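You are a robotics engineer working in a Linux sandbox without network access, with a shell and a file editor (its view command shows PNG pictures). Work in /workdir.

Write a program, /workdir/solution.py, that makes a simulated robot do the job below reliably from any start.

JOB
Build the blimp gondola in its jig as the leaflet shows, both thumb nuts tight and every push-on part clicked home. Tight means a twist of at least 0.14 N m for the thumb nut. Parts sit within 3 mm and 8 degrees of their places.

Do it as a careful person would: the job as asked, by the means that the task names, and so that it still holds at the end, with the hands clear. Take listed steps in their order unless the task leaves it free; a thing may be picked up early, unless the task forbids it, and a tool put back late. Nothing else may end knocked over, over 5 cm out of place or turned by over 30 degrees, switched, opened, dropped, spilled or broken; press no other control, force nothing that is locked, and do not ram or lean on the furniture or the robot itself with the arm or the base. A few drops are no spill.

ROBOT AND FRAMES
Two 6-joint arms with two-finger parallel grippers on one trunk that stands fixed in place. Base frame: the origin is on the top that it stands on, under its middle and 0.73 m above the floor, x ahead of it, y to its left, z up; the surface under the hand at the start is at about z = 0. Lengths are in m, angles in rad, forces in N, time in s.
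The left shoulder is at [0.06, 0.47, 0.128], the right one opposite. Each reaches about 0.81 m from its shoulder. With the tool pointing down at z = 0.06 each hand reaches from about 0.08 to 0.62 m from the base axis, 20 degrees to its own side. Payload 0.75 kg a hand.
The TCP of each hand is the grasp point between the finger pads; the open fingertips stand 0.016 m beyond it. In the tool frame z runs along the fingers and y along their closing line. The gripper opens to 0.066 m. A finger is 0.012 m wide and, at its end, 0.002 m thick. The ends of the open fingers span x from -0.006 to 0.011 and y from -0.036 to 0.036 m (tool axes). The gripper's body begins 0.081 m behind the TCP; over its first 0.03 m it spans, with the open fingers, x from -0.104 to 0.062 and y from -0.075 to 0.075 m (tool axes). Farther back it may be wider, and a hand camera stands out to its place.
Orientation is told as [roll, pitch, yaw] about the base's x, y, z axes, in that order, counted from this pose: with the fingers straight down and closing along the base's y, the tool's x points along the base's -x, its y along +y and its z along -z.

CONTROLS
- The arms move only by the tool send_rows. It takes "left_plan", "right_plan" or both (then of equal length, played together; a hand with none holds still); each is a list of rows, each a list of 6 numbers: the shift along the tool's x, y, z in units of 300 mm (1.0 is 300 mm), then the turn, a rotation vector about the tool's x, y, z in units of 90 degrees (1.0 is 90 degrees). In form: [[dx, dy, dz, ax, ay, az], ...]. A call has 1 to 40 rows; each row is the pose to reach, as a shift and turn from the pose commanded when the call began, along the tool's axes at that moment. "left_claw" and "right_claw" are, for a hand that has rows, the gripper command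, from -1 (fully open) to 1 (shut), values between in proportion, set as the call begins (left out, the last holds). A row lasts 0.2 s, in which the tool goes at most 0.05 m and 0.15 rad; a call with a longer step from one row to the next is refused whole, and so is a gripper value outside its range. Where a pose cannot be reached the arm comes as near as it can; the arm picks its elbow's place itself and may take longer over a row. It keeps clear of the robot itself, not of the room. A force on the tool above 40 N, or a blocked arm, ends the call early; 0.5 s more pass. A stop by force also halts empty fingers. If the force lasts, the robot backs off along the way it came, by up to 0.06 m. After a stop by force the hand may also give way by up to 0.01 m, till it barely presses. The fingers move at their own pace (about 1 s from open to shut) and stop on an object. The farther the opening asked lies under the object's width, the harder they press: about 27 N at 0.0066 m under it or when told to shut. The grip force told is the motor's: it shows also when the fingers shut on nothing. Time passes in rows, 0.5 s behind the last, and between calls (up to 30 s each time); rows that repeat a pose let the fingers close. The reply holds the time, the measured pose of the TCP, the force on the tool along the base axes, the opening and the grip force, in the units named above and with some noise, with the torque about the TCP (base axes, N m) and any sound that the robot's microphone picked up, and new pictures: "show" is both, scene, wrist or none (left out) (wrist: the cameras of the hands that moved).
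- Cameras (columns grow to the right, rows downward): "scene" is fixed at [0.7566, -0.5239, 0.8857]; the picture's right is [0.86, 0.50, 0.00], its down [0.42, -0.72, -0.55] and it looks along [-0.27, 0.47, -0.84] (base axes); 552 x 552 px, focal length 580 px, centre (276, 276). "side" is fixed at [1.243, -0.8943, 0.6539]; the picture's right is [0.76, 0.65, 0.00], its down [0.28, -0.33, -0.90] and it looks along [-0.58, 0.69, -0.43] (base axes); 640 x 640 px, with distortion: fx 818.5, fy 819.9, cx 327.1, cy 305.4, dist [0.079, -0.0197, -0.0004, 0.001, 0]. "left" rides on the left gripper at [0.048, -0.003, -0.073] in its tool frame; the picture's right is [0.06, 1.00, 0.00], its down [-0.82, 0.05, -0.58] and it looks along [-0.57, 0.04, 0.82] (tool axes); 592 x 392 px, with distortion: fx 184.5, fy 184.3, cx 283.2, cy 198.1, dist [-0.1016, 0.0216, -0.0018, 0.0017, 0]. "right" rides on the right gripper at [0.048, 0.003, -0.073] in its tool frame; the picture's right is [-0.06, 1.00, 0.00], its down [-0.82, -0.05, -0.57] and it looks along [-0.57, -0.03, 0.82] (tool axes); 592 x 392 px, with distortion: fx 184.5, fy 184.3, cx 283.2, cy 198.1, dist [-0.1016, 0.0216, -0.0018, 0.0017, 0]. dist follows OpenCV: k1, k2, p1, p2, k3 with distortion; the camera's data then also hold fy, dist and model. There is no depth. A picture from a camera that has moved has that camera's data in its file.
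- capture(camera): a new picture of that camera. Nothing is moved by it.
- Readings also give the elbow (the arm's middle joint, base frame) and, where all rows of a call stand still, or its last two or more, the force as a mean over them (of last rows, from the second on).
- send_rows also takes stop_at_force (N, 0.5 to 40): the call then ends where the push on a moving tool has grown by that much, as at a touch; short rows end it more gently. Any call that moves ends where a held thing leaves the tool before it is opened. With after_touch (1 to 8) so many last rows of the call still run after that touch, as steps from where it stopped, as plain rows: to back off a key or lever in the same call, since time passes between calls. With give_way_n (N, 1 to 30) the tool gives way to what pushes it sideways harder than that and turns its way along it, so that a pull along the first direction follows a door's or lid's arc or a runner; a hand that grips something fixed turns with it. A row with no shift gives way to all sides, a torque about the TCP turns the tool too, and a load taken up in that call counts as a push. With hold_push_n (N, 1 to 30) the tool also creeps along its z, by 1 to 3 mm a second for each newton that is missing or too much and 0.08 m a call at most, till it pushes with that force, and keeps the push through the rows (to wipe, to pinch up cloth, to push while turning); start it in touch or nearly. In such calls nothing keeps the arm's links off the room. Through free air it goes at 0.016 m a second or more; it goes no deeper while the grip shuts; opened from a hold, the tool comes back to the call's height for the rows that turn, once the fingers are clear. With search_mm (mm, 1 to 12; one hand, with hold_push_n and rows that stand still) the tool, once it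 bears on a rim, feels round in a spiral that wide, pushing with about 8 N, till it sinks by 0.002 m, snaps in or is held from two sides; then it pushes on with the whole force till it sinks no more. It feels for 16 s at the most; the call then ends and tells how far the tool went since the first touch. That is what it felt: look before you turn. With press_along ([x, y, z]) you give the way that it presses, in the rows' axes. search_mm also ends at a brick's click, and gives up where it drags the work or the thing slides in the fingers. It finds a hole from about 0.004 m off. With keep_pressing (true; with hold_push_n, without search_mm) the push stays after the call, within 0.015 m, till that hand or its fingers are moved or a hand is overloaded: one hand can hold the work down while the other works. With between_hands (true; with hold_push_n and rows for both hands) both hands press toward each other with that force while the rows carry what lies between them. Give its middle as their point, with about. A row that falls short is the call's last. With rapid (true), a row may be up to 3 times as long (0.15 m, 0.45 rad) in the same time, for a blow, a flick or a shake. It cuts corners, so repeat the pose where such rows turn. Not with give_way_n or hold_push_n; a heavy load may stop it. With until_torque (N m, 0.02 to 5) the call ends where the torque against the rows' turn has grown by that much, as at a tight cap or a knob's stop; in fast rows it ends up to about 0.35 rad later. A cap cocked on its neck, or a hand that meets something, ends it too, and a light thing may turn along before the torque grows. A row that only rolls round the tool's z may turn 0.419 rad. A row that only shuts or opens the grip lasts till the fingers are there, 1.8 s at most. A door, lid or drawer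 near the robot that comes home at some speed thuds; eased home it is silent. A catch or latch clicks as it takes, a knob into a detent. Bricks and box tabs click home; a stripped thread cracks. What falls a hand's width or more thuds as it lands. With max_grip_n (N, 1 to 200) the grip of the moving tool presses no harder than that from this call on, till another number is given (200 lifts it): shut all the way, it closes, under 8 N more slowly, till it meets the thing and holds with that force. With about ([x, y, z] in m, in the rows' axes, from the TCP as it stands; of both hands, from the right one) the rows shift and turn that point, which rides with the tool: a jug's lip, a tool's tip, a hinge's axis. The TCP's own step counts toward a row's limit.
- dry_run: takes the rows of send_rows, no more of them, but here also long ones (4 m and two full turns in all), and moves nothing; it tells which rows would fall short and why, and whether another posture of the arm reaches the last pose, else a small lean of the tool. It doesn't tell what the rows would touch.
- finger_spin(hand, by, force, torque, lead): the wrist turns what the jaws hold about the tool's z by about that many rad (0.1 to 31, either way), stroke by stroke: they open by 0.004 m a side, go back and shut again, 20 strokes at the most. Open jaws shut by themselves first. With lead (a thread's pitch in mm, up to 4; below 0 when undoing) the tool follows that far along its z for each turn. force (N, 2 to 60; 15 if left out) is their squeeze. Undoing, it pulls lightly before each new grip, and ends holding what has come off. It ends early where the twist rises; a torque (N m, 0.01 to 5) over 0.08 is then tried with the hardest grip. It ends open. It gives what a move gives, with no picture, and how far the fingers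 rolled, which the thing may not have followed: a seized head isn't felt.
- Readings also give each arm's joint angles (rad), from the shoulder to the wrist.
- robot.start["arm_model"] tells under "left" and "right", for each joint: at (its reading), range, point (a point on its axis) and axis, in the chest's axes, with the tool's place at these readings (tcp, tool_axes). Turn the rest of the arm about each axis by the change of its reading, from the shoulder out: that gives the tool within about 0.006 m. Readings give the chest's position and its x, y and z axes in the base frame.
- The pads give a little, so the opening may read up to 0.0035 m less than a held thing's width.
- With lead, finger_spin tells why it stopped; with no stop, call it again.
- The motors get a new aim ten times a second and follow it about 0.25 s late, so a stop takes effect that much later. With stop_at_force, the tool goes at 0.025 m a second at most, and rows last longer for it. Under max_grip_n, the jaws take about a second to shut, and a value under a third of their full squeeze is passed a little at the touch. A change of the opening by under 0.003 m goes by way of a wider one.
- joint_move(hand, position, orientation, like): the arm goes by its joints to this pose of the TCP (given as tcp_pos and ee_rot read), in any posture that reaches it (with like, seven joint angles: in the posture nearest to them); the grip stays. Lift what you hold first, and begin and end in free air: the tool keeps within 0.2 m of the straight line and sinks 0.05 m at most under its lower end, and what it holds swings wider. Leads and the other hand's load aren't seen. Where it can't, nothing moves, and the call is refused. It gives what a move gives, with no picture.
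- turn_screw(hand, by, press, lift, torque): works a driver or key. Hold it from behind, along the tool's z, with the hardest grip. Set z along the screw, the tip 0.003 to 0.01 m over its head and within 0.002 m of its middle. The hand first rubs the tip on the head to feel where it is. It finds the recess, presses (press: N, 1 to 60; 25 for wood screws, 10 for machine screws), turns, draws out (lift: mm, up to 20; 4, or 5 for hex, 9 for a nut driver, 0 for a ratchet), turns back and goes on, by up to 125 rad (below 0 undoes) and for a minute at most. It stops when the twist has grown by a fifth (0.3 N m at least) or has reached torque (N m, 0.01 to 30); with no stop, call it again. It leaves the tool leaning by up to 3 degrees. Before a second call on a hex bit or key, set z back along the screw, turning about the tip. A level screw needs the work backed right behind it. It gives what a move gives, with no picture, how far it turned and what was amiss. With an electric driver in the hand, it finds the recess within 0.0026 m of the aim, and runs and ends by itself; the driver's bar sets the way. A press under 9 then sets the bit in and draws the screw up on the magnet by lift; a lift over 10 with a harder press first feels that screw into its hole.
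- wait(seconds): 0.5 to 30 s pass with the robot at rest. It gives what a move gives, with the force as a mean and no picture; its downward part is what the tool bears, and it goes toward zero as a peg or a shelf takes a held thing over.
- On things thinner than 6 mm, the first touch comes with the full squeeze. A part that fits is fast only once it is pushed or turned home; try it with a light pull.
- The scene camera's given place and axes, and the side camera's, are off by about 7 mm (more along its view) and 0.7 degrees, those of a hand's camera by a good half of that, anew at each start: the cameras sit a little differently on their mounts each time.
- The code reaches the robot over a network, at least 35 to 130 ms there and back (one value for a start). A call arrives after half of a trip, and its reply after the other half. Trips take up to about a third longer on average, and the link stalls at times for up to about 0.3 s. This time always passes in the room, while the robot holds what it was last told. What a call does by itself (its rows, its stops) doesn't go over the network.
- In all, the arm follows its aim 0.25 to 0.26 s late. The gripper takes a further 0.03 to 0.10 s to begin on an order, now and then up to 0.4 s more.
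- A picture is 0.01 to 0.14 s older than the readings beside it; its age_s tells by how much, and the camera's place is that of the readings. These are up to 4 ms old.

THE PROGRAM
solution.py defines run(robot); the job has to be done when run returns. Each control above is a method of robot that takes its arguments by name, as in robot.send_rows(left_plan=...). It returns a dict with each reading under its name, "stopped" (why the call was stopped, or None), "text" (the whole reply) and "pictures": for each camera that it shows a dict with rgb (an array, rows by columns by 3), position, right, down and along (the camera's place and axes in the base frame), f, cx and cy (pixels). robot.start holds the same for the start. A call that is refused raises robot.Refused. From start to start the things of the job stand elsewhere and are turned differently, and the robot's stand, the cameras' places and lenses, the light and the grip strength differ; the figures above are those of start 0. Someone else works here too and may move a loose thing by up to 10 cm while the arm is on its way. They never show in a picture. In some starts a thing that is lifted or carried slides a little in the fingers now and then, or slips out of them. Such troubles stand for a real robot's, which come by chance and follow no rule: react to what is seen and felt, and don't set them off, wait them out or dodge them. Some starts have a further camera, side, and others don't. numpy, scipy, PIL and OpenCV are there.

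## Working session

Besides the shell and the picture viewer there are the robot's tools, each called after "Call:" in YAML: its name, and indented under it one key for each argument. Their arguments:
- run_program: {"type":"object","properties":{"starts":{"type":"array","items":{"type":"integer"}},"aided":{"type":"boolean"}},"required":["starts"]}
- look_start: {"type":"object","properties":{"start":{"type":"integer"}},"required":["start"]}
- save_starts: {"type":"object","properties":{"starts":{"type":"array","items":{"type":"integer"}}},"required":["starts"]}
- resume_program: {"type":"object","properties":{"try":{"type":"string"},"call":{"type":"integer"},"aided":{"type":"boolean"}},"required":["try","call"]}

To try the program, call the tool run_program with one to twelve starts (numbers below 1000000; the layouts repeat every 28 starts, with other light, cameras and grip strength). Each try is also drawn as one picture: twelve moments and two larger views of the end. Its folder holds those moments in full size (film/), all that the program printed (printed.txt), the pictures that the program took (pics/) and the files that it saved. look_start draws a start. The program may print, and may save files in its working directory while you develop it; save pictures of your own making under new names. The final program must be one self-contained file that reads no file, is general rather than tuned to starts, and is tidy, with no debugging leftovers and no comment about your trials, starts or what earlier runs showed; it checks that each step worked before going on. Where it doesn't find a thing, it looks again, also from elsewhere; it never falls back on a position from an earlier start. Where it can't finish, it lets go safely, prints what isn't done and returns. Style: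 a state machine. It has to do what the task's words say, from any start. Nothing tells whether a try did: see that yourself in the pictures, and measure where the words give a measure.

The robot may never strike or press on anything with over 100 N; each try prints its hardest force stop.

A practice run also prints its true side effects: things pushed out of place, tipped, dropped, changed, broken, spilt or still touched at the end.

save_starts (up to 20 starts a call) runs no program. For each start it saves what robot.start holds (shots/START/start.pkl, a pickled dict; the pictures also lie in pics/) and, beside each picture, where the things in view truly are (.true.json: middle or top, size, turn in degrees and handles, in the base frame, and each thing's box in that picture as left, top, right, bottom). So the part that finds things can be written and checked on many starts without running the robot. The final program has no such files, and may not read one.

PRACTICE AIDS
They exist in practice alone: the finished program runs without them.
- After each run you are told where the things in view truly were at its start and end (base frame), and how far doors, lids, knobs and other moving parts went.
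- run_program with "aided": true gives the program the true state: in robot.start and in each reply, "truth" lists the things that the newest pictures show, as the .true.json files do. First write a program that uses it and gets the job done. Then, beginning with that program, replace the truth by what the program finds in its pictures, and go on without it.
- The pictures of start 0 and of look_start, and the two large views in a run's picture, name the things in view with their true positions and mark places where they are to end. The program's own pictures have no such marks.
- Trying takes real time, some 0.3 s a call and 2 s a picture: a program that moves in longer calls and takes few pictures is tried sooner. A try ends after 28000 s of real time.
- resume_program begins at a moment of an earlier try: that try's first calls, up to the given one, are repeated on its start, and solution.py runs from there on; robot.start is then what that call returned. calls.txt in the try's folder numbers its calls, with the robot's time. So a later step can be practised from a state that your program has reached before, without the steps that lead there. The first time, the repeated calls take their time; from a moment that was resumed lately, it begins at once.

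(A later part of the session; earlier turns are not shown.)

```bash
cd /workdir; cat src/j_arm.py src/e_kinematics.py src/a_geometry.py src/_head.py
```

```text
PARKED = np.array([0.0, -0.45, 1.65, 0.0, 1.6, 0.0])
STIFFNESS = np.array([250.0, 245.0, 310.0, 110.0, 110.0, 110.0])
SAG = np.radians([[0, 0, 0], [2.6, 2.2, 0.9], [0, 1.25, 0.5], [0, 0, 0], [0, 0, 0.8], [0, 0, 0]])
DEAD_BAND = np.radians([0.12, 0.13, 0.1, 0.12, 0.14, 0.13])


def command_for(hand, joints, way=0.0):
    """What soft joints must be told to end at these angles, each coming in the given way (-1 to 1)."""
    elbow, wrist, tool = links(hand, joints)
    sag = SAG @ np.diff([SHOULDERS[hand], elbow, wrist, tool[:3, 3]], axis=0) @ [np.cos(joints[0]), np.sin(joints[0]), 0]
    return joints - sag + way * (DEAD_BAND + 0.52 * np.abs(sag))


def jacobian(hand, joints):
    tool = forward(hand, joints)
    return np.transpose([twist_between(tool, forward(hand, joints + step)) for step in np.eye(6) * 1e-5]) / 1e-5


class Setback(Exception):
    """Something didn't go as it should, and the step has to be taken up anew."""


class Arm:
    """Moves one arm, and keeps track of the joint angles that it was last told."""

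    def __init__(self, robot, world, hand):
        self.robot, self.world, self.hand = robot, world, hand
        self.command, self.anchored, self.trim = command_for(hand, self.joints()), False, np.zeros(3)
        self.heard = ""

    def joints(self):
        return solve(self.hand, tool_in(self.world.reading, self.hand))

    def tool(self):
        return self.world.tool(self.hand)

    def width(self):
        return self.world.reading[self.hand + "_grip_width"]

    def holds(self, width):
        return -0.005 < self.width() - width < 0.003 and self.world.reading[self.hand + "_grasp_force"] > 5

    def load(self):
        return next((thing for thing in self.world.things if thing.hand == self.hand), None)

    def call(self, control, **arguments):
        reply = getattr(self.robot, control)(**arguments)
        self.world.note(reply)
        self.heard += "".join(line for line in reply["text"].splitlines() if line.startswith("heard"))
        return reply

    def anchor(self):
        """Rows are relative, so after a stop or a push the command is pinned down by an absolute move."""
        self.command = command_for(self.hand, self.joints())
        pose = forward(self.hand, self.command)
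        self.call("joint_move", hand=self.hand, position=pose[:3, 3].tolist(),
                  orientation=Rotation.from_matrix(pose[:3, :3] @ TOOL_DOWN).as_euler("xyz").tolist(),
                  like=list(self.world.reading[self.hand + "_joint angles"]))
        self.anchored = True

    def play(self, path, opening=None, **options):
        """Commands these joint angles row by row."""
        if opening is not None:
            options[self.hand + "_claw"] = float(np.clip(1 - 2 * opening / FULL_OPENING, -1, 1))
        while True:
            start, before, rows = inverse(forward(self.hand, self.command)), self.joints(), []
            for joints in path[:40]:
                twist = twist_between(np.eye(4), start @ forward(self.hand, joints))
                if np.linalg.norm(twist[:3]) > 2.6:
                    break
                rows.append(np.r_[twist[3:] / 0.3, twist[:3] / (np.pi / 2)].tolist())
            self.command, path, was = path[len(rows) - 1], path[len(rows):], self.command
            shown = {} if not path else {"show": "none"}
            reply = self.call("send_rows", **{self.hand + "_plan": rows, **options, **shown})
            if reply["stopped"] or "hold_push_n" in options:
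                self.command, self.anchored = was + self.joints() - before, False
            if reply["stopped"] and "hold_push_n" not in options and "until_torque" not in options:
                raise Setback(f"the {self.hand} arm was stopped: {reply['stopped']}")
            if reply["stopped"] or not path:
                return reply

    def riding(self, opening):
        """Points on the hand and on what it holds, with the room that each needs."""
        points, grades = hand_points(opening)
        thing = self.load()
        if thing is not None:
            more = apply(thing.pose, thing.shape.points[::1 + len(thing.shape.points) // 200])
            points, grades = np.vstack([points, more]), np.r_[grades, np.ones(len(more), int)]
        return points, grades

    def travel(self, space, goal, opening=None, **options):
        """Goes to joint angles by the lowest arch that clears everything."""
        if not self.anchored:
            self.anchor()
        start, (points, grades) = self.joints(), self.riding(opening or self.width())

        def lifted(joints, height):
            while apply(self.world.tool_at(self.hand, joints), points)[:, 2].min() < height and joints[2] > JOINT_LOW[2]:
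                backing = joints[1] > -0.6 and joints[1] * abs(np.sin(joints[0])) > -0.25
                joints = joints - 0.02 * np.eye(6)[1 if backing else 2]
            return joints

        best = -1
        for height in (0.09, 0.11, 0.13, 0.16, 0.2, 0.25, 0.3, 0.36):
            ends = lifted(start, height), lifted(goal, height)
            lower = np.array(rows_between(self.hand, *ends, 0.008, 0.04)) + [0, 0.025, 0, 0, 0, 0]
            tools = np.array([self.world.tool_at(self.hand, joints) for joints in lower])
            room = space.room_for(self.world.link_balls(self.hand, lower), tools, points, grades).min()
            room *= tools[:, 2, 3].min() > height - 0.04
            if room > best or best == 0:
                best, (first, second) = room, ends
            if best == 3:
                break
        trace("arch", height, best)
        self.trim = np.zeros(3)
        corners = [self.command, command_for(self.hand, first, np.sign(first - start)), command_for(self.hand, second),
                   command_for(self.hand, goal, np.sign(goal - second))]
        path = [joints for a, b, step in zip(corners, corners[1:], (0.03, 0.045, 0.025))
                for joints in rows_between(self.hand, a, b, step) + [b]]
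        return self.play(path + path[-1:], opening, **options)

    def follow(self, commands, **options):
        path, last = [], self.command
        for joints in commands:
            path, last = path + rows_between(self.hand, last, joints, swing=0.3 if "rapid" in options else 0.135), joints
        return self.play(path, **options)

    def sweep(self, poses, **options):
        """Leads the tool through these poses, one for each row."""
        if not self.anchored:
            self.anchor()
        start, way = self.joints(), self.world.joints_for(self.hand, np.array([self.tool()] + poses))
        recent = way[1:] - way[np.maximum(np.arange(len(poses)) - 3, 0)]
        slopes = jacobian(self.hand, start)
        trim = np.linalg.solve(slopes.T @ slopes + 0.05 ** 2 * np.eye(6), slopes[3:].T @ self.trim)
        commands = [command_for(self.hand, start + joints - way[0], np.clip(change / 0.001, -1, 1)) + trim
                    for joints, change in zip(way[1:], recent)]
        return self.follow(commands + commands[-1:], **options)

    def glide(self, pose, step=0.008, free=True, **options):
        """Goes straight to a pose of the tool; in free air it learns by how much it misses."""
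        if not self.anchored:
            self.anchor()
        here = self.tool()
        twist = twist_between(here, pose)
        count = int(max(np.linalg.norm(twist[3:]) / step, np.linalg.norm(twist[:3]) / 0.05)) + 1
        reply = self.sweep([nudged(here, twist * (k + 1) / count) for k in range(count)], **options)
        if free:
            self.trim += 0.35 * np.clip(pose[:3, 3] - self.tool()[:3, 3], -0.003, 0.003)
        return reply

    def miss(self, pose):
        """How far the tool is from a pose, sideways and in height."""
        offset = pose[:3, 3] - self.tool()[:3, 3]
        return np.hypot(*offset[:2]), abs(offset[2])

    def set_fingers(self, opening, **options):
        return self.play([self.command] * 6, opening, **options)

    def open_from(self, width, opening):
        """Lets go of a part; fingers that meet something come back from it, so as not to hold on by their backs."""
        self.set_fingers(opening)
        if self.width() < min(opening, FULL_OPENING) - 0.0015:
            trace("FINGERS BLOCKED", self.width(), opening)
            self.set_fingers((self.width() + width) / 2)

    def press(self, force, hold=3, **options):
        """Bends the soft joints just so that the tool pushes straight down without tipping."""
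        joints = self.joints()
        bend = jacobian(self.hand, joints)[5] * -force / STIFFNESS
        pushing = command_for(self.hand, joints, np.sign(bend) * 0.4) + bend
        return self.follow(list(np.linspace(self.command, pushing, int(force / 2.5) + 2)[1:]) + [pushing] * hold, **options)

    def relax(self, **options):
        """Takes all push off the tool."""
        if not self.anchored:
            self.anchor()
        resting = command_for(self.hand, self.joints(), [0, 0.5, 0, 0, 0, 0])
        return self.follow(list(np.linspace(self.command, resting, 4)[1:]) + [resting], **options)

    def search(self, force):
        """Feels for the hole whose rim the part bears on, and tells whether the part is now in it."""
        down = -forward(self.hand, self.command)[2, :3]
        return bool(self.play([self.command] * 8, hold_push_n=force, press_along=down.tolist(), search_mm=4)["stopped"])
HANDS = ("left", "right")
SHOULDERS = {"left": np.array([0.06, 0.47, 0.128]), "right": np.array([0.06, -0.47, 0.128])}
UPPER_ARM = np.array([0.0595, 0.0, 0.3])
FOREARM, HAND_LENGTH = 0.3, 0.1998
PAD = np.array([0.0023, 0.0, 0.012])
ELBOW_BEND = np.arctan2(UPPER_ARM[0], UPPER_ARM[2])
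JOINT_LOW = np.array([-2.2, -1.7, 0.42, -2.2, 0.25, -2.95])
JOINT_HIGH = np.array([2.2, 1.195, 2.75, 2.2, 2.1, 2.95])


def joints_in(reply, hand):
    """The six joint angles, counted the same way for both arms."""
    sign = -1 if hand == "left" else 1
    return np.delete(reply[hand + "_joint angles"], 2) * [sign, 1, 1, sign, 1, sign]


def tool_in(reply, hand):
    return frame(Rotation.from_euler("xyz", reply[hand + "_ee_rot"]).as_matrix() @ TOOL_DOWN, reply[hand + "_tcp_pos"])


def links(hand, joints):
    """Elbow, wrist and tool pose at these joint angles."""
    upper = rot_z(joints[0]) @ rot_y(joints[1])
    lower = upper @ rot_y(joints[2])
    tool = lower @ rot_z(joints[3]) @ rot_y(joints[4]) @ rot_z(joints[5])
    elbow = SHOULDERS[hand] + upper @ UPPER_ARM
    wrist = elbow + lower[:, 2] * FOREARM
    return elbow, wrist, frame(tool, wrist + tool[:, 2] * HAND_LENGTH)


def forward(hand, joints):
    return links(hand, joints)[2]


def solve(hand, poses):
    """Joint angles for one or many tool poses; beyond reach, those of the stretched arm."""
    x, y, z = np.moveaxis(poses[..., :3, 3] - poses[..., :3, 2] * HAND_LENGTH - SHOULDERS[hand], -1, 0)
    upper, far = np.linalg.norm(UPPER_ARM), x * x + y * y + z * z
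    bend = np.arccos(np.clip((far - upper ** 2 - FOREARM ** 2) / (2 * upper * FOREARM), -1, 1))
    swing = np.arctan2(y, x)
    rise = np.arctan2(np.hypot(x, y), z) - np.arctan2(FOREARM * np.sin(bend), upper + FOREARM * np.cos(bend))
    c, s, cp, sp = np.cos(swing), np.sin(swing), np.cos(rise + bend), np.sin(rise + bend)
    lower = np.stack([np.stack(row, -1) for row in ((c * cp, s * cp, -sp), (-s, c, 0 * c), (c * sp, s * sp, cp))], -2)
    m = lower @ poses[..., :3, :3]
    return np.stack([swing, rise - ELBOW_BEND, bend + ELBOW_BEND, np.arctan2(m[..., 1, 2], m[..., 0, 2]),
                     np.arccos(np.clip(m[..., 2, 2], -1, 1)), np.arctan2(m[..., 2, 1], -m[..., 2, 0])], -1)


def within_limits(joints):
    return ((joints > JOINT_LOW) & (joints < JOINT_HIGH)).all(-1)


def aimed(position, heading, lean):
    """Tool pose whose fingers lean from straight down toward the heading, which the camera then faces too."""
    return frame(rot_z(heading) @ rot_y(-lean) @ TOOL_DOWN, position)


def rows_between(hand, start, end, step=0.045, swing=0.135):
    """Joint angles from start to end, close enough together to be played as rows."""
    count = 1
    while True:
        joints = np.linspace(start, end, count + 1)
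        poses = [forward(hand, q) for q in joints]
        sizes = np.linalg.norm([twist_between(a, b).reshape(2, 3) for a, b in zip(poses, poses[1:])], axis=2)
        excess = (sizes.max(0) / [swing, step]).max()
        if excess <= 1:
            return list(joints[1:])
        count = max(count + 1, int(count * excess))
MM = 0.001
UP = np.array([0.0, 0.0, 1.0])
TOOL_DOWN = np.diag([-1.0, 1.0, -1.0])


def unit(v):
    v = np.asarray(v, float)
    return v / np.maximum(np.linalg.norm(v, axis=-1, keepdims=True), 1e-12)


def wrap(angle):
    return (angle + np.pi) % (2 * np.pi) - np.pi


def turn(vector):
    """Rotation matrix of a rotation vector."""
    return cv2.Rodrigues(np.asarray(vector, float))[0]


def turn_of(matrix):
    """Rotation vector of a rotation matrix."""
    return Rotation.from_matrix(matrix[:3, :3]).as_rotvec()


def rot_x(a):
    c, s = np.cos(a), np.sin(a)
    return np.array([[1, 0, 0], [0, c, -s], [0, s, c]])


def rot_y(a):
    c, s = np.cos(a), np.sin(a)
    return np.array([[c, 0, s], [0, 1, 0], [-s, 0, c]])


def rot_z(a):
    c, s = np.cos(a), np.sin(a)
    return np.array([[c, -s, 0], [s, c, 0], [0, 0, 1]])


def frame(rotation=None, position=(0, 0, 0)):
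    pose = np.eye(4)
    if rotation is not None:
        pose[:3, :3] = rotation
    pose[:3, 3] = position
    return pose


def flat(x, y, yaw=0.0, z=0.0):
    """Pose of something that stands upright."""
    return frame(rot_z(yaw), (x, y, z))


def inverse(pose):
    return frame(pose[:3, :3].T, -pose[:3, :3].T @ pose[:3, 3])


def apply(pose, points):
    return np.asarray(points, float) @ pose[:3, :3].T + pose[:3, 3]


def shifted(pose, shift):
    return frame(pose[:3, :3], pose[:3, 3] + shift)


def raised(pose, height):
    return shifted(pose, UP * height)


def nudged(pose, twist):
    """The pose turned about its own origin and shifted; twist is (turn, shift) in base axes."""
    return frame(turn(twist[:3]) @ pose[:3, :3], pose[:3, 3] + twist[3:])


def twist_between(a, b):
    return np.r_[turn_of(b[:3, :3] @ a[:3, :3].T), b[:3, 3] - a[:3, 3]]


def yaw_of(pose):
    return np.arctan2(pose[1, 0], pose[0, 0])


def tilt_of(pose):
    return np.arccos(np.clip(pose[2, 2], -1, 1))
"""Builds the blimp gondola in its jig."""

import collections
import contextlib
import copy
import itertools

import cv2
import numpy as np
from scipy.optimize import linear_sum_assignment
from scipy.spatial import ConvexHull
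from scipy.spatial.transform import Rotation
```

```bash
cd /workdir; cat src/g_world.py src/k_stock.py
```

```text
OFFSETS, FLEX, BASE, WANDER, MOUNT = slice(0, 6), slice(6, 9), slice(9, 15), slice(15, 21), slice(21, 27)
ARM_DOUBT = np.r_[0.012, 0.015, 0.015, 0.035, 0.035, 0.04, 0.01, 0.015, 0.03, [0.004] * 3, 0.005, 0.005, 0.003,
                  [0.0015] * 3, [0.0004] * 3, [0.005] * 3, [0.003] * 3]
SCENE_DOUBT = np.r_[[0.012] * 3, [0.01] * 3]
# What one picture may show amiss: a small twist of a thing, and an outline that is swollen by part of a pixel.
MODEL_DOUBT = np.r_[[0.001] * 3, [0.00012] * 3, 0.4]
# How well a picture shows a thing's plainest edges (0 to 1), how many of all its edge points it bears out, and of how many.
Fit = collections.namedtuple("Fit", "score support count")


def base_shift(hand, errors):
    return nudged(frame(None, SHOULDERS[hand]), errors[BASE]) @ frame(None, -SHOULDERS[hand])


def corrected(hand, joints, read, errors):
    """Where a tool truly is that reads like this."""
    elbow, wrist, tool = links(hand, joints)
    out = np.array([np.cos(joints[0]), np.sin(joints[0]), 0])
    levers = np.array([wrist - SHOULDERS[hand], wrist - elbow, tool[:3, 3] - wrist]) @ out
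    bent = joints + errors[OFFSETS]
    bent[[1, 2, 4]] += errors[FLEX] * levers
    return nudged(base_shift(hand, errors) @ forward(hand, bent) @ inverse(tool) @ read, errors[WANDER])


def carried(offset):
    """Turns a twist about one point into the same motion about a point this far from it."""
    matrix = np.eye(6)
    matrix[3:, :3] = np.cross(offset, np.eye(3))
    return matrix


def settle(view, edges, rows, places, rates, camera, pivot, doubt, twist):
    """Lets a guessed twist of one thing settle on the edges near by: its merit, the twist, and what the edges tell."""
    prior = np.linalg.inv(doubt)
    for reach in (3.0, 2.0):
        start = twist
        pixels = view.project(camera, places + np.cross(start[:3], places - pivot) + start[3:])
        offsets, quality = find_edges(view, edges, pixels, reach, rows)
        for scale in (reach / 2, 0.7):
            weights = quality / (1 + ((offsets - rates @ (twist - start)) / scale) ** 2) ** 2
            weighted = rates.T * weights * min(1.0, 60 / len(rows))
            twist = np.linalg.solve(prior + weighted @ rates, weighted @ (offsets + rates @ start))
    return weights.mean() - 0.004 * twist @ prior @ twist, twist, weighted @ rates


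def fit_of(things, fits):
    """The fit of some things taken together."""
    rows = np.array([fits[thing] for thing in things if thing in fits] or [Fit(0.0, 0.0, 0)])
    return Fit(np.average(rows[:, 0], weights=rows[:, 2] + 1), *rows[:, 1:].sum(0))


class Thing:
    """A thing on the table, in the gondola or in a hand; in a hand its pose counts from the tool."""

    def __init__(self, kind, pose=None):
        self.kind, self.shape = kind, SHAPES[kind]
        self.pose, self.hand = pose, None


class World:
    """A Kalman filter over the errors of arms and cameras and the poses of all things, fed by edges in pictures."""

    def __init__(self, start):
        self.reading = start
        self.errors = {"left": np.zeros(27), "right": np.zeros(27), "scene": np.zeros(6)}
        self.slots = {"left": slice(0, 27), "right": slice(27, 54), "scene": slice(54, 60)}
        self.covariance = np.diag(np.r_[ARM_DOUBT, ARM_DOUBT, SCENE_DOUBT] ** 2)
        self.things, self.leaflet = [], None
        self.mounts = {hand: inverse(tool_in(start, hand)) @ View(start["pictures"][hand]).told for hand in HANDS}

    def note(self, reply):
        """Takes in new readings; the small error that no model explains is forgotten as an arm moves on."""
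        for hand in HANDS:
            kept = np.exp(-np.linalg.norm(joints_in(reply, hand) - joints_in(self.reading, hand)))
            rows = np.arange(len(self.covariance))[self.slots[hand]][WANDER]
            self.errors[hand][WANDER] *= kept
            self.covariance[rows] *= kept
            self.covariance[:, rows] *= kept
            self.covariance[rows, rows] += (1 - kept ** 2) * ARM_DOUBT[WANDER] ** 2
        self.reading = reply

    def put(self, thing, pose, doubt, hand=None, link=np.zeros((6, 0))):
        """Gives a thing a new pose; the link tells how it moves with the other entries of the filter."""
        if thing not in self.slots:
            self.slots[thing] = slice(len(self.covariance), len(self.covariance) + 6)
            self.covariance = np.pad(self.covariance, (0, 6))
        if thing not in self.things:
            self.things.append(thing)
        slot, link = self.slots[thing], np.pad(link, ((0, 0), (0, len(self.covariance) - link.shape[1])))
        shared = link @ self.covariance
        self.covariance[slot], self.covariance[:, slot] = shared, shared.T
        self.covariance[slot, slot] = shared @ link.T + doubt
        thing.pose, thing.hand = pose, hand

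    def put_on(self, thing, pose, doubt, base):
        link = np.zeros((6, len(self.covariance)))
        link[:, self.slots[base]] = carried(pose[:3, 3] - base.pose[:3, 3])
        self.put(thing, pose, doubt, link=link)

    def forget(self, thing):
        slot = self.slots.pop(thing)
        self.things.remove(thing)
        self.covariance = np.delete(np.delete(self.covariance, slot, 0), slot, 1)
        self.slots = {key: rows if rows.start < slot.start else slice(rows.start - 6, rows.stop - 6)
                      for key, rows in self.slots.items()}

    def at(self, reading):
        """The world as it is known now, with the arms as they stood at an earlier reading."""
        earlier = copy.copy(self)
        earlier.reading = reading
        return earlier

    def spot(self, thing, pose, source, view):
        """Puts a thing on the table where a camera saw it, so that it shares that camera's error."""
        camera, of_camera = self.sensitivity(source, lambda change: self.camera(source, view, change))
        sight, turns = pose[:3, 3] - camera[:3, 3], period(thing.kind) > 0
        level = np.diag([0.0, 0, turns, 1, 1, 1])
        level[3:, 5] -= sight / sight[2]
        self.put(thing, pose, flat_doubt(0.003, 0.06 * turns), link=level @ carried(sight) @ of_camera)

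    def loosen(self, things, doubt):
        """Allows for these things having moved as one, about the origin of the first or the pads that hold it."""
        link = np.zeros((len(self.covariance), 6))
        for thing in things:
            link[self.slots[thing]] = carried(thing.pose[:3, 3] - (PAD if thing.hand else things[0].pose[:3, 3]))
        self.covariance += link @ doubt @ link.T

    def belief(self):
        return copy.deepcopy(self.errors), self.covariance.copy(), [thing.pose for thing in self.things]

    def believe(self, belief):
        self.errors, self.covariance = copy.deepcopy(belief[0]), belief[1].copy()
        for thing, pose in zip(self.things, belief[2]):
            thing.pose = pose

    def tool(self, hand, change=0.0):
        return corrected(hand, joints_in(self.reading, hand), tool_in(self.reading, hand), self.errors[hand] + change)

    def camera(self, source, view, change=0.0):
        errors = self.errors[source] + change
        if source == "scene":
            return nudged(view.told, errors)
        return self.tool(source, change) @ nudged(self.mounts[source], errors[MOUNT])

    def where(self, thing):
        return thing.pose if thing.hand is None else self.tool(thing.hand) @ thing.pose

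    def joints_for(self, hand, poses):
        """The joint readings at which the tool truly has these poses."""
        return solve(hand, inverse(base_shift(hand, self.errors[hand])) @ poses) - self.errors[hand][OFFSETS]

    def tool_at(self, hand, joints):
        return base_shift(hand, self.errors[hand]) @ forward(hand, joints + self.errors[hand][OFFSETS])

    def link_balls(self, hand, joints):
        """Where the balls that fill an arm's links truly are at many joint readings."""
        return apply(base_shift(hand, self.errors[hand]), arm_points(hand, joints + self.errors[hand][OFFSETS]))

    def screens(self, source):
        """What else hides things from a camera: the leaflet and a hand's own fingers."""
        bodies = [] if self.leaflet is None else [(SHAPES["leaflet"], self.leaflet)]
        if source in HANDS:
            tool, half = self.tool(source), self.reading[source + "_grip_width"] / 2
            bodies += [(shape, tool @ frame(None, (0, side * half, 0))) for shape, side in zip(FINGERS, SIDES)]
        return bodies

    def bodies(self, source, without=None):
        return [(thing.shape, self.where(thing)) for thing in self.things if thing is not without] + self.screens(source)

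    def sensitivity(self, source, pose_at):
        """How a pose turns and shifts with each entry of the filter."""
        matrix, steps = np.zeros((6, len(self.covariance))), np.eye(len(self.errors[source])) * 1e-5
        pose = pose_at(0.0)
        matrix[:, self.slots[source]] = np.transpose([twist_between(pose, pose_at(step)) for step in steps]) / 1e-5
        return pose, matrix

    def relations(self, source, view):
        """For each thing, how it seems to move before the camera with each entry of the filter."""
        camera, of_camera = self.sensitivity(source, lambda change: self.camera(source, view, change))
        matrices = []
        for thing in self.things:
            origin = self.where(thing)[:3, 3]
            matrix = -carried(origin - camera[:3, 3]) @ of_camera
            if thing.hand is None:
                matrix[:, self.slots[thing]] += np.eye(6)
            else:
                tool, of_tool = self.sensitivity(thing.hand, lambda change: self.tool(thing.hand, change))
                matrix += carried(origin - tool[:3, 3]) @ of_tool
                matrix[:, self.slots[thing]] += np.kron(np.eye(2), tool[:3, :3])
            matrices.append(matrix)
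        return matrices

    def advance(self, change):
        for source in self.errors:
            self.errors[source] += change[self.slots[source]]
        for thing in self.things:
            thing.pose = nudged(thing.pose, change[self.slots[thing]])

    def edges(self, source, view):
        """The expected edges, their places, and how far each moves across itself with a twist of its thing."""
        camera, bodies = self.camera(source, view), self.bodies(source)
        edges = Edges(view, camera, bodies, range(len(self.things)), spacing=3.0 if source == "scene" else 4.0)
        poses = np.array([pose for _, pose in bodies])
        points = edges.places(poses)
        across = np.einsum("nij,nj->ni", view.slopes(camera, points)[1], edges.across)
        return edges, points, np.c_[np.cross(points - poses[edges.body, :3, 3], across), across]

    def align(self, source, view, relations):
        """Searches widely for each thing whose place in the picture is unsure, the largest first."""
        camera, (edges, points, rates) = self.camera(source, view), self.edges(source, view)
        change, covariance = np.zeros(len(self.covariance)), self.covariance
        counts = np.bincount(edges.body[edges.clear], minlength=len(self.things))
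        for index in np.argsort(-counts)[:np.count_nonzero(counts >= 8)]:
            rows, relation = np.flatnonzero(edges.body == index), relations[index]
            rows = rows[::1 + len(rows) // 400]
            doubt, pose = relation @ covariance @ relation.T, self.where(self.things[index])
            wobble = np.sqrt(np.einsum("ni,ij,nj->", rates[rows], doubt, rates[rows]) / len(rows))
            if wobble > 0.7:
                moved, clear = nudged(pose, relation @ change), edges.clear[rows]
                places, pivot = apply(moved @ inverse(pose), points[rows]), moved[:3, 3]
                guesses = [np.zeros(6)] + [best_twist(view, edges, rows[clear], places[clear], camera, pivot, wide * doubt, 500)[0]
                                           for wide in (1.0, 4.0)]
                guesses += list(RANDOM.multivariate_normal(np.zeros(6), doubt, 30 * bool(self.things[index].hand and wobble > 3)))
                score, twist, information = max((settle(view, edges, rows, places, rates[rows], camera, pivot, doubt, guess)
                                                 for guess in guesses), key=lambda fit: fit[0])
                if score > 0.15:
                    gain = covariance @ relation.T @ np.linalg.inv(np.eye(6) + information @ doubt)
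                    change = change + gain @ (information + np.linalg.inv(doubt)) @ twist
                    covariance = covariance - gain @ information @ relation @ covariance
        return change

    def observe(self, source, view, suspects=()):
        """Takes in a picture, and tries whether a suspect group of things has moved further than expected."""
        before = self.belief()
        fits = self.correct(source, view)
        for things, doubt in suspects:
            score, support, count = fit_of(things, fits)
            if count and (things[0].hand or score < 0.33):
                plain = self.belief()
                self.believe(before)
                self.loosen(things, doubt)
                loose, other = self.belief(), self.correct(source, view)
                if fit_of(things, other).support - support > 0.55 * np.sqrt(count) + 0.035 * count:
                    trace("moved more", things[0].kind, np.array(fit_of(things, fits)), np.array(fit_of(things, other)))
                    before, fits = loose, other
                else:
                    self.believe(plain)
        return fits

    def correct(self, source, view):
        """Corrects everything by one picture and tells how well each thing in it agrees with its expected edges."""
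        relations = self.relations(source, view)
        total = self.align(source, view, relations)
        self.advance(total)
        unity, fits = np.eye(len(total)), {}
        for reach in (3.0, 2.0):
            edges, _, rates = self.edges(source, view)
            if not len(edges):
                return {}
            offsets, quality = find_edges(view, edges, edges.pixels, reach)
            groups = {index: np.flatnonzero(edges.body == index) for index in np.unique(edges.body)}
            step, swells, slopes = np.zeros(len(total)), np.zeros(len(self.things)), np.c_[rates, edges.swell]
            for scale in (reach / 2, reach / 3, 0.6):
                information, pull, fits = np.zeros_like(unity), np.zeros(len(total)), {}
                for index, rows in groups.items():
                    thing, relation, clear = self.things[index], relations[index], edges.clear[rows]
                    rest = offsets[rows] - rates[rows] @ (relation @ step)
                    weights = quality[rows] / (1 + ((rest - swells[index] * edges.swell[rows]) / scale) ** 2) ** 2
                    fits[thing] = Fit(weights[clear].mean() if clear.sum() >= 8 else 2 * weights.mean(), weights.sum(), len(rows))
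                    if fits[thing].score > 0.15:
                        weighted = slopes[rows].T * weights / 0.5 ** 2
                        weighted = np.linalg.solve(np.eye(7) + weighted @ slopes[rows] * MODEL_DOUBT ** 2, weighted)
                        swells[index] = MODEL_DOUBT[6] ** 2 * weighted[6] @ rest
                        information += relation.T @ (weighted[:6] @ rates[rows]) @ relation
                        pull += relation.T @ (weighted[:6] @ offsets[rows])
                system = unity + self.covariance @ information
                step = np.linalg.solve(system, self.covariance @ pull - total)
            self.advance(step)
            total += step
        covariance = np.linalg.solve(system, self.covariance)
        self.covariance = (covariance + covariance.T) / 2
        return fits
Shot = collections.namedtuple("Shot", "source picture reading")
GRID_CELL = 0.004
LOOKALIKES = ("spacer", "black propeller")


def sights(world, shots):
    """For each shot the world at that time, the view, and the camera's pose as it is known now."""
    for shot in shots:
        earlier, view = world.at(shot.reading), View(shot.picture)
        yield earlier, shot.source, view, earlier.camera(shot.source, view)


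def ratings(world, shots, things):
    """How well each of these things fits the pictures that show it best; None where none shows it."""
    votes = [[] for _ in things]
    for earlier, source, view, camera in sights(world, shots):
        known = grown(covered(view, camera, earlier.bodies(source)), 1)
        for thing, tally in zip(things, votes):
            middle = apply(thing.pose, thing.shape.centre)
            scale = view.focal[0] / np.linalg.norm(middle - camera[:3, 3])
            if scale > 380 and view.inside(view.project(camera, middle), 8):
                body, others = (thing.shape, thing.pose), in_line(camera, thing.shape, thing.pose, earlier.bodies(source, thing))
                edges = Edges(view, camera, [body] + others, [0], spacing=3)
                rows = np.flatnonzero(edges.clear)
                if len(rows) >= 8:
                    shifts = np.array(list(itertools.product((-1, 0, 1), repeat=2)))[:, None]
                    outline = agreement(view, edges, edges.pixels[rows] + shifts, 0.6, rows).mean(1).max()
                    score = (outline + colour_fit(view, camera, body, others)) / 2 - 0.6 * crowding(view, camera, body, known)
                    tally.append((len(rows), score))
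    best = [np.array(sorted(tally, reverse=True)[:4]) for tally in votes]
    return [np.average(tally[:, 1], weights=tally[:, 0]) if len(tally) else None for tally in best]


def missing(world, kit):
    return list((collections.Counter(kit) - collections.Counter(thing.kind for thing in world.things)).elements())


def assign(world, kit, offers, scores, least):
    """Gives each missing kind one of the places offered, so that all together fit best."""
    kinds, places = missing(world, kit), []
    table = np.zeros((len(kinds), len(offers)))
    chosen = {}
    for offer, score in sorted(zip(offers, scores), key=lambda pair: -(pair[1] or 0)):
        spot = offer.pose[:2, 3]
        if (score or 0) > least and all(thing.shape.gap((inverse(thing.pose) @ offer.pose)[:3, 3]) > 0.003 for thing in world.things):
            near = [k for k, place in enumerate(places) if np.linalg.norm(place - spot) < 0.018]
            places += [] if near else [spot]
            column = near[0] if near else len(places) - 1
            for row in np.flatnonzero([kind == offer.kind for kind in kinds]):
                table[row, column] = table[row, column] or score
                chosen.setdefault((row, column), offer)
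    for cell in zip(*linear_sum_assignment(table ** 2, maximize=True)):
        if cell in chosen:
            thing = chosen[cell]
            world.put(thing, thing.pose, flat_doubt(0.002, 0.05 * (period(thing.kind) > 0)))


def take_stock(world, shots, kit, suspects=(), least=0.3):
    """Looks in the pictures for what is missing from the kit, and for better places for doubtful things."""
    doubtful = [thing for thing, rating in zip(suspects, ratings(world, shots, suspects))
                if (rating or 0) < 0.62 or thing.kind in LOOKALIKES]
    for thing in doubtful:
        world.forget(thing)
    for large in (True, False):
        kinds = [kind for kind in missing(world, kit) if (SHAPES[kind].radius > 0.04) == large]
        offers = [thing for thing in doubtful if thing.kind in kinds]
        for earlier, source, view, camera in sights(world, shots if kinds else ()):
            bodies = earlier.bodies(source)
            known = grown(covered(view, camera, bodies), 1)
            for kind in sorted(set(kinds)):
                for guess in candidates(view, camera, kind, known, kinds.count(kind) + 2):
                    if sum(np.linalg.norm(offer.pose[:2, 3] - guess[:2, 3]) < 0.012 for offer in offers if offer.kind == kind) < 4:
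                        score, pose = match(view, camera, kind, guess, bodies, known)
                        offers += [Thing(kind, pose)] if score > 0.35 else []
        if offers:
            assign(world, kit, offers, ratings(world, shots, offers), least)


def chart(world, shots):
    """Maps of the mat, and of the likely height of whatever else takes up the table."""
    bare = blocked = False
    for earlier, source, view, camera in sights(world, shots):
        places, pixels, seen = on_grid(view, camera, 0.0, GRID_CELL)
        hidden = sample(grown(covered(view, camera, earlier.bodies(source)), 3), pixels) > 0
        other = sample(foreign(off_mat(view, camera)), pixels)
        bare, blocked = bare | (seen & ~hidden & (other < 0.3)), blocked | (seen & ~hidden & (other > 0.6))
    for thing in world.things:
        bare |= thing.shape.gap(apply(inverse(thing.pose), places)) < 0.01
    bare |= (cv2.morphologyEx(np.uint8(bare), cv2.MORPH_CLOSE, np.ones((7, 7))) > 0) & ~blocked
    clutter = cv2.morphologyEx(np.uint8(blocked & ~bare), cv2.MORPH_OPEN, np.ones((3, 3)))
    heights = np.minimum(cv2.distanceTransform(clutter, cv2.DIST_L2, 3) * 3 * GRID_CELL, 0.06) / MM
    x, y = (places[0, 0, :2] - MAP_ORIGIN) / MM
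    return [cv2.warpAffine(grid, np.array([[GRID_CELL / MM, 0, x], [0, GRID_CELL / MM, y]]), MAP_SIZE[::-1]).astype(kind)
            for grid, kind in ((np.uint8(bare), bool), (heights, np.int16))]
```

```bash
cd /workdir/dev; cat tw.py tp.py t1.py mk.py tail.py lg.sh; cat ../src/c_shapes.py
```

```text
from lk import *
from tp import world
def upto(s,name):
    job=world(s)
    while job.steps[0].name!=name:
        st=job.steps[0];c=job.loose(st.kind);t=c[0] if c else Thing(st.kind);job.world.put(t,job.goal(),np.eye(6));job.fitted[st.name]=t;job.steps.pop(0)
    return job
if __name__=='__main__':
  for a in sys.argv[1:]:
    s,name=a.split(':');job=upto(int(s),name);W=job.world;k=job.steps[0].kind;t=job.loose(k)[0];sp=job.space(t)
    print('==',a,t.pose[:2,3]*1e3,round(np.degrees(yaw_of(t.pose))),'leaflet',W.leaflet[:2,3]*1e3,round(np.degrees(yaw_of(W.leaflet))))
    gs=grasps_of(k)
    for P in(t.pose,job.goal()):
        c=Options(W,sp,k,gs,[P]).costs[0];print('finite',[(HANDS[i//len(gs)][0],gs[i%len(gs)].hold[:4],round(np.degrees(yaw_of(gs[i%len(gs)].tool))),round(np.degrees(gs[i%len(gs)].lean)),round(c[i],1)) for i in np.flatnonzero(np.isfinite(c))][:40]);why(W,sp,k,P,period(k),2)
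from sv import *
import time,sys,resource
LAY=pickle.load(open('lay.pkl','rb'))
def world(s):
    L,lf,cam=LAY[s];st=pickle.load(open(f'../shots/{s}/start.pkl','rb'))
    class Rb: start=st
    job=Job(Rb);W=job.world;W.leaflet=lf
    for k,P in L:
        if k=='fin in stand':
            W.put(Thing('stand'),P,np.eye(6));W.put(Thing('fin'),raised(P,.018),np.eye(6))
        else: W.put(Thing(k),P,np.eye(6))
    job.fitted['jig']=[t for t in W.things if t.kind=='jig'][0]
    job.mat[:]=True;job.mat[:,730:]=False;job.mat[:150]=False
    return job
def rehearse(job,verbose=False):
    out=[];n=0
    while job.steps:
        step=job.steps[0]
        if not job.loose(step.kind):
            out.append(step.name+':none');t=Thing(step.kind);job.world.put(t,job.goal(),np.eye(6));job.fitted[step.name]=t;job.steps.pop(0);continue
        try: job.choose()
        except Setback as e:
            out.append('**'+step.name+' FAIL**');t=job.loose(step.kind)[0];t.pose=job.goal();job.fitted[step.name]=t;job.steps.pop(0);continue
        m=job.move;t=job.thing;t.pose=m.target;n+=1
        d=f"{t.kind[:7]}{'' if m.final else '~'}{'!' if t.kind!=step.kind else ''} {m.hand[0]}{round(np.degrees(m.grasp.lean))}"+(' stud' if m.grasp.hold.width==5 else '')
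        if verbose or not m.final or abs(m.grasp.lean)>.8 or 'stud' in d: out.append(d)
        if m.final:
            job.fitted[step.name]=t
            if step.finish=='screw':
                c,h,g,y=plan_strokes(job.world,job.space(t),t.pose)
                if c>4 or verbose: out.append(f'strokes {c:.1f} {h[0]}{round(np.degrees(g.lean))} n{len(y)}')
            job.steps.pop(0)
        if n>45: out.append('LOOP');break
    return n,out
if __name__=='__main__':
    for s in [int(a) for a in sys.argv[1:]]:
        t0=time.time();n,out=rehearse(world(s));print(s,round(time.time()-t0),'s',n,'moves:',' | '.join(out),flush=True)
    print(resource.getrusage(0).ru_maxrss/1e3)
from tp import *
import core
core.trace=lambda *a: print(round(time.time()-t0),*a,flush=True)
t0=time.time()
print(rehearse(world(int(sys.argv[1]))))
# mk.py [start:try:call[:until]]... [until=NAME] [extra.py]
import sys,build
build.make();a=sys.argv[1:]
ex=open(a.pop()).read() if a and a[-1].endswith('.py') else ''
until=next((x[6:] for x in a if x.startswith('until=')),None)
res={int(p[0]):(int(p[1]),int(p[2]),p[3] if len(p)>3 else until) for p in (x.split(':') for x in a if ':' in x)}
open('/workdir/solution.py','w').write(build.text()+"\n\nimport sys;sys.path.insert(0,'/workdir/dev')\nimport harness\nfrom harness import note\n"+f"UNTIL={until!r};RESUME={res!r}\n"+open('/workdir/dev/tail.py').read()+ex+"\nrun=harness.wrap(globals(),main)\n")
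import os,re
trace=note
START=int(re.search(r'start(\d+)',os.getcwd()).group(1))
def main(robot):
    until=UNTIL
    if robot.start['time_s']>0:
        n,call,until=RESUME[START]
        job,name=harness.load('/workdir/runs/%03d_start%d/ck/%04d.pkl'%(n,START,call),robot);harness.N[0]=call
        import pickle;robot.start={**robot.start,'pictures':pickle.load(open('/workdir/shots/0/start.pkl','rb'))['pictures']};fresh=Job(robot)
        for k,v in vars(fresh).items(): vars(job).setdefault(k,v)
        for h in HANDS:
            for k,v in vars(fresh.arms[h]).items(): vars(job.arms[h]).setdefault(k,v)
        state=getattr(job,name);job.world.note(robot.start)
        job.steps=STEPS[len(STEPS)-len(job.steps):]
    else: job=Job(robot);state=job.survey
    if 'SETUP' in globals(): state=SETUP(job) or state
    while state is not None:
        harness.dump((job,state.__name__),'ck/%04d.pkl'%harness.N[0]) if not os.path.exists('ck/%04d.pkl'%harness.N[0]) else None
        if state.__name__=='choose' and job.steps and job.steps[0].name==until: break
        note('>',state.__name__);state=job.advance(state) if hasattr(job,'advance') else state()
#!/bin/bash
# lg.sh run  : terse log
awk '!/send_rows|look |joint_move|capture/ || /heard|STOP|leant|search/' /workdir/runs/$1*/log.txt | grep -v "] > " | sed 's/; the commanded pose is now the measured one//g' | cut -c1-${2:-170}
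COLOURS = {
    "mat": (85, 120, 92), "unknown": (90, 90, 90), "paper": (135, 135, 138), "wood": (175, 145, 108),
    "white": (205, 205, 212), "black": (48, 48, 56), "steel": (135, 135, 138), "orange": (225, 115, 40),
    "yellow": (225, 200, 45), "brass": (120, 100, 30), "purple": (95, 55, 165), "board": (28, 105, 62),
    "green": (32, 130, 72), "red": (170, 42, 42), "pink": (215, 95, 170), "blue": (35, 90, 190),
    "grey": (115, 120, 140),
}
SIDES = (-1, 1)


def pod(colour):
    return Shape(rod(12, (0, 14), colour), rod(9, (14, 31), colour), rod(7.5, (31, 31.5), "steel"),
                 rod(2, (31.5, 41), "steel"))


def propeller(colour):
    rim = [(6 * np.sin(a), 14.5 + 9 * np.cos(a), skin) for a in np.arange(16) * np.pi / 8 for skin in (-0.5, 0.5)]
    blade = rim @ rot_y(0.35).T + [0, 0, 5]
    return Shape(lathe([(7, 0), (7, 15), (6.3, 18), (4.4, 20.5), (1.5, 22)], colour),
                 *[Solid(blade * [s, s, 1], colour) for s in SIDES])


def fin(root):
    return Solid([(x, y, root + z) for x, z in ((-15, 0), (15, 0), (-33, 52), (-14, 52)) for y in (-3, 3)], "red")


def finger(side):
    """A finger in the tool's axes, with its tip's inner face at y = 0."""
    def slab(*levels):
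        return Solid([(x, side * y, z) for z, xs, ys in levels for x in xs for y in ys], "unknown")

    return Shape(slab((16.5, (-3, 7.7), (-0.3, 2)), (-28, (-19, 21), (3.5, 22))),
                 slab((-24, (-18, 22), (3.3, 19)), (-32, (-24, 29), (4, 25)), (-44, (-29, 30), (5, 28)),
                      (-66, (-21, 24), (7, 28))))


STAND = box((-28, 28), (-25, 25), (0, 18), "wood")
SHAPES = {
    "jig": Shape(
        box((-120, 120), (-50, 50), (0, 8), "wood"), box((24, 56), (-115, 115), (0, 8), "wood"),
        Solid([(x, y, z) for x, y in ((104, -22), (104, 22), (118, 0)) for z in (8, 8.2)], "orange"),
        *[box((29, 51), (s * 89, s * 111), (8, 30), "wood") for s in SIDES],
        *[box(xs, (s * 29, s * 37), (8, 18), "wood") for s in SIDES for xs in ((-89, -59), (59, 89))],
        *[box(xs, (s * 20, s * 29), (8, 18), "wood") for s in SIDES for xs in ((-89, -81), (81, 89))],
        *[rod(4, (8, 9.5), "steel", (e * 108, s * 40)) for s in SIDES for e in SIDES]),
    "hull": Shape(
        box((-80, 80), (-28, 28), (0, 30), "white", [
            box((-55.5, 7.5), (-17.5, 17.5), (20, 30)), box((33.6, 46.4), (-28, 28), (22, 30)),
            *[rod(7.3, (16, 30), at=(66, s * 13)) for s in SIDES]]),
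        box((-116, -80), (-12, 12), (0, 24), "white", [box((-111.8, -87), (-3.5, 3.5), (10, 24))]),
        box((80, 106), (-15, 15), (0, 18), "orange"), box((90, 98), (-4, 4), (18, 26), "black"),
        *[rod(2.5, (30, 57), "steel", (x, 0)) for x in (-66, 18)]),
    "battery": Shape(box((-30.4, 30.4), (-16.4, 16.4), (0, 20), "purple"), box((-13.5, 13.5), (-14, 14), (20, 20.1), "white")),
    "slug": Shape(lathe([(6, 0), (7, 1), (7, 29), (6, 30)], "brass")),
    "spacer": Shape(rod(7, (0, 16), "black", cuts=[rod(3.2, (0, 16))])),
    "nut": Shape(rod(11, (0, 12), "yellow", cuts=[rod(3, (0, 12))])),
    "board": Shape(
        box((-54, 54), (-25, 25), (0, 2), "board", [rod(3.5, (0, 2), at=(s * 42, 0)) for s in SIDES]),
        *[box((-26, 26), (s * 20, s * 25), (2, 9), "black") for s in SIDES],
        box((12, 16), (-8, 8), (2, 10), "blue"), box((-16, -12), (-8, 8), (2, 10), "pink"),
        box((-52, -44), (14, 23), (2, 5), "white"), box((44, 52), (-23, -14), (2, 5), "steel"),
        *[box((e * x, e * (x + 2.5)), (s * 16, s * 20), (2, 2.6), "black")
          for x in (30.75, 35.75) for s in SIDES for e in SIDES]),
    "boom": Shape(
        box((-6, 6), (-88, 88), (0, 12), "black"),
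        *[box((-9, 9), (s * 29, s * 34), (0, 14), "black") for s in SIDES],
        box((-12, 12), (88, 112), (0, 12), "red"), box((-12, 12), (-112, -88), (0, 12), "green"),
        *[rod(4, (12, 22), "steel", (0, s * 100)) for s in SIDES]),
    "duct": Shape(rod(29, (0, 27), "white", cuts=[rod(27, (0, 27))]),
                  rod(13, (0, 8), "white", cuts=[rod(9.4, (0, 8))])),
    "red pod": pod("red"), "green pod": pod("green"),
    "orange propeller": propeller("orange"), "black propeller": propeller("black"),
    "gyro": Shape(box((-7.9, 7.9), (-12.9, 12.9), (0.1, 21.9), "pink")),
    "radio": Shape(box((-7.9, 7.9), (-12.9, 12.9), (0.1, 21.9), "blue")),
    "camera": Shape(box((-9.9, 9.9), (-11.9, 11.9), (0.1, 25.9), "grey"),
                    Solid([(x, 7 * np.cos(a), 17 + 7 * np.sin(a)) for x in (10, 16)
                           for a in np.arange(24) * np.pi / 12], "black")),
    "fin": Shape(fin(0)), "stand": Shape(STAND), "fin in stand": Shape(STAND, fin(18)),
    "leaflet": Shape(Solid([(x - back, y, z) for x, z in ((0, 0), (-132, 272)) for y in (-212, 212) for back in (0, 3)], "paper")),
}
FINGERS = [finger(side) for side in SIDES]
```

Call:
look_start:
  start: 11

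```text
time_s: 0.0
left_tcp_pos: [0.3354, 0.1075, 0.2182]
left_ee_rot: [0.012, 0.009, -0.005]
left_wrist_force: [-0.1, -0.1, 1.0]
left_torque: [0.01, 0.01, 0.01]
left_grip_width: 0.0661
left_grasp_force: 0.0
left_joint angles: [0.922, 0.354, 0.0, 1.119, 0.0, 1.684, 0.916]
left_elbow: [0.1571, 0.3428, 0.389]
right_tcp_pos: [0.3121, -0.1637, 0.2662]
right_ee_rot: [-0.009, 0.009, 0.005]
right_wrist_force: [-0.1, -0.4, -0.8]
right_torque: [0.03, 0.01, 0.0]
right_grip_width: 0.0661
right_grasp_force: 0.0
right_joint angles: [0.881, 0.148, 0.0, 1.255, 0.002, 1.752, 0.876]
right_elbow: [0.126, -0.3901, 0.416]
chest position: [-0.0, -0.0, 0.128]
chest axes: [[1.0, 0.0, 0.0], [0.0, 1.0, 0.0], [0.0, 0.0, 1.0]]
pictures: runs/033_start11/pics/000_scene.png, runs/033_start11/pics/000_right.png, runs/033_start11/pics/000_left.png, runs/033_start11/pics/000_side.png
```

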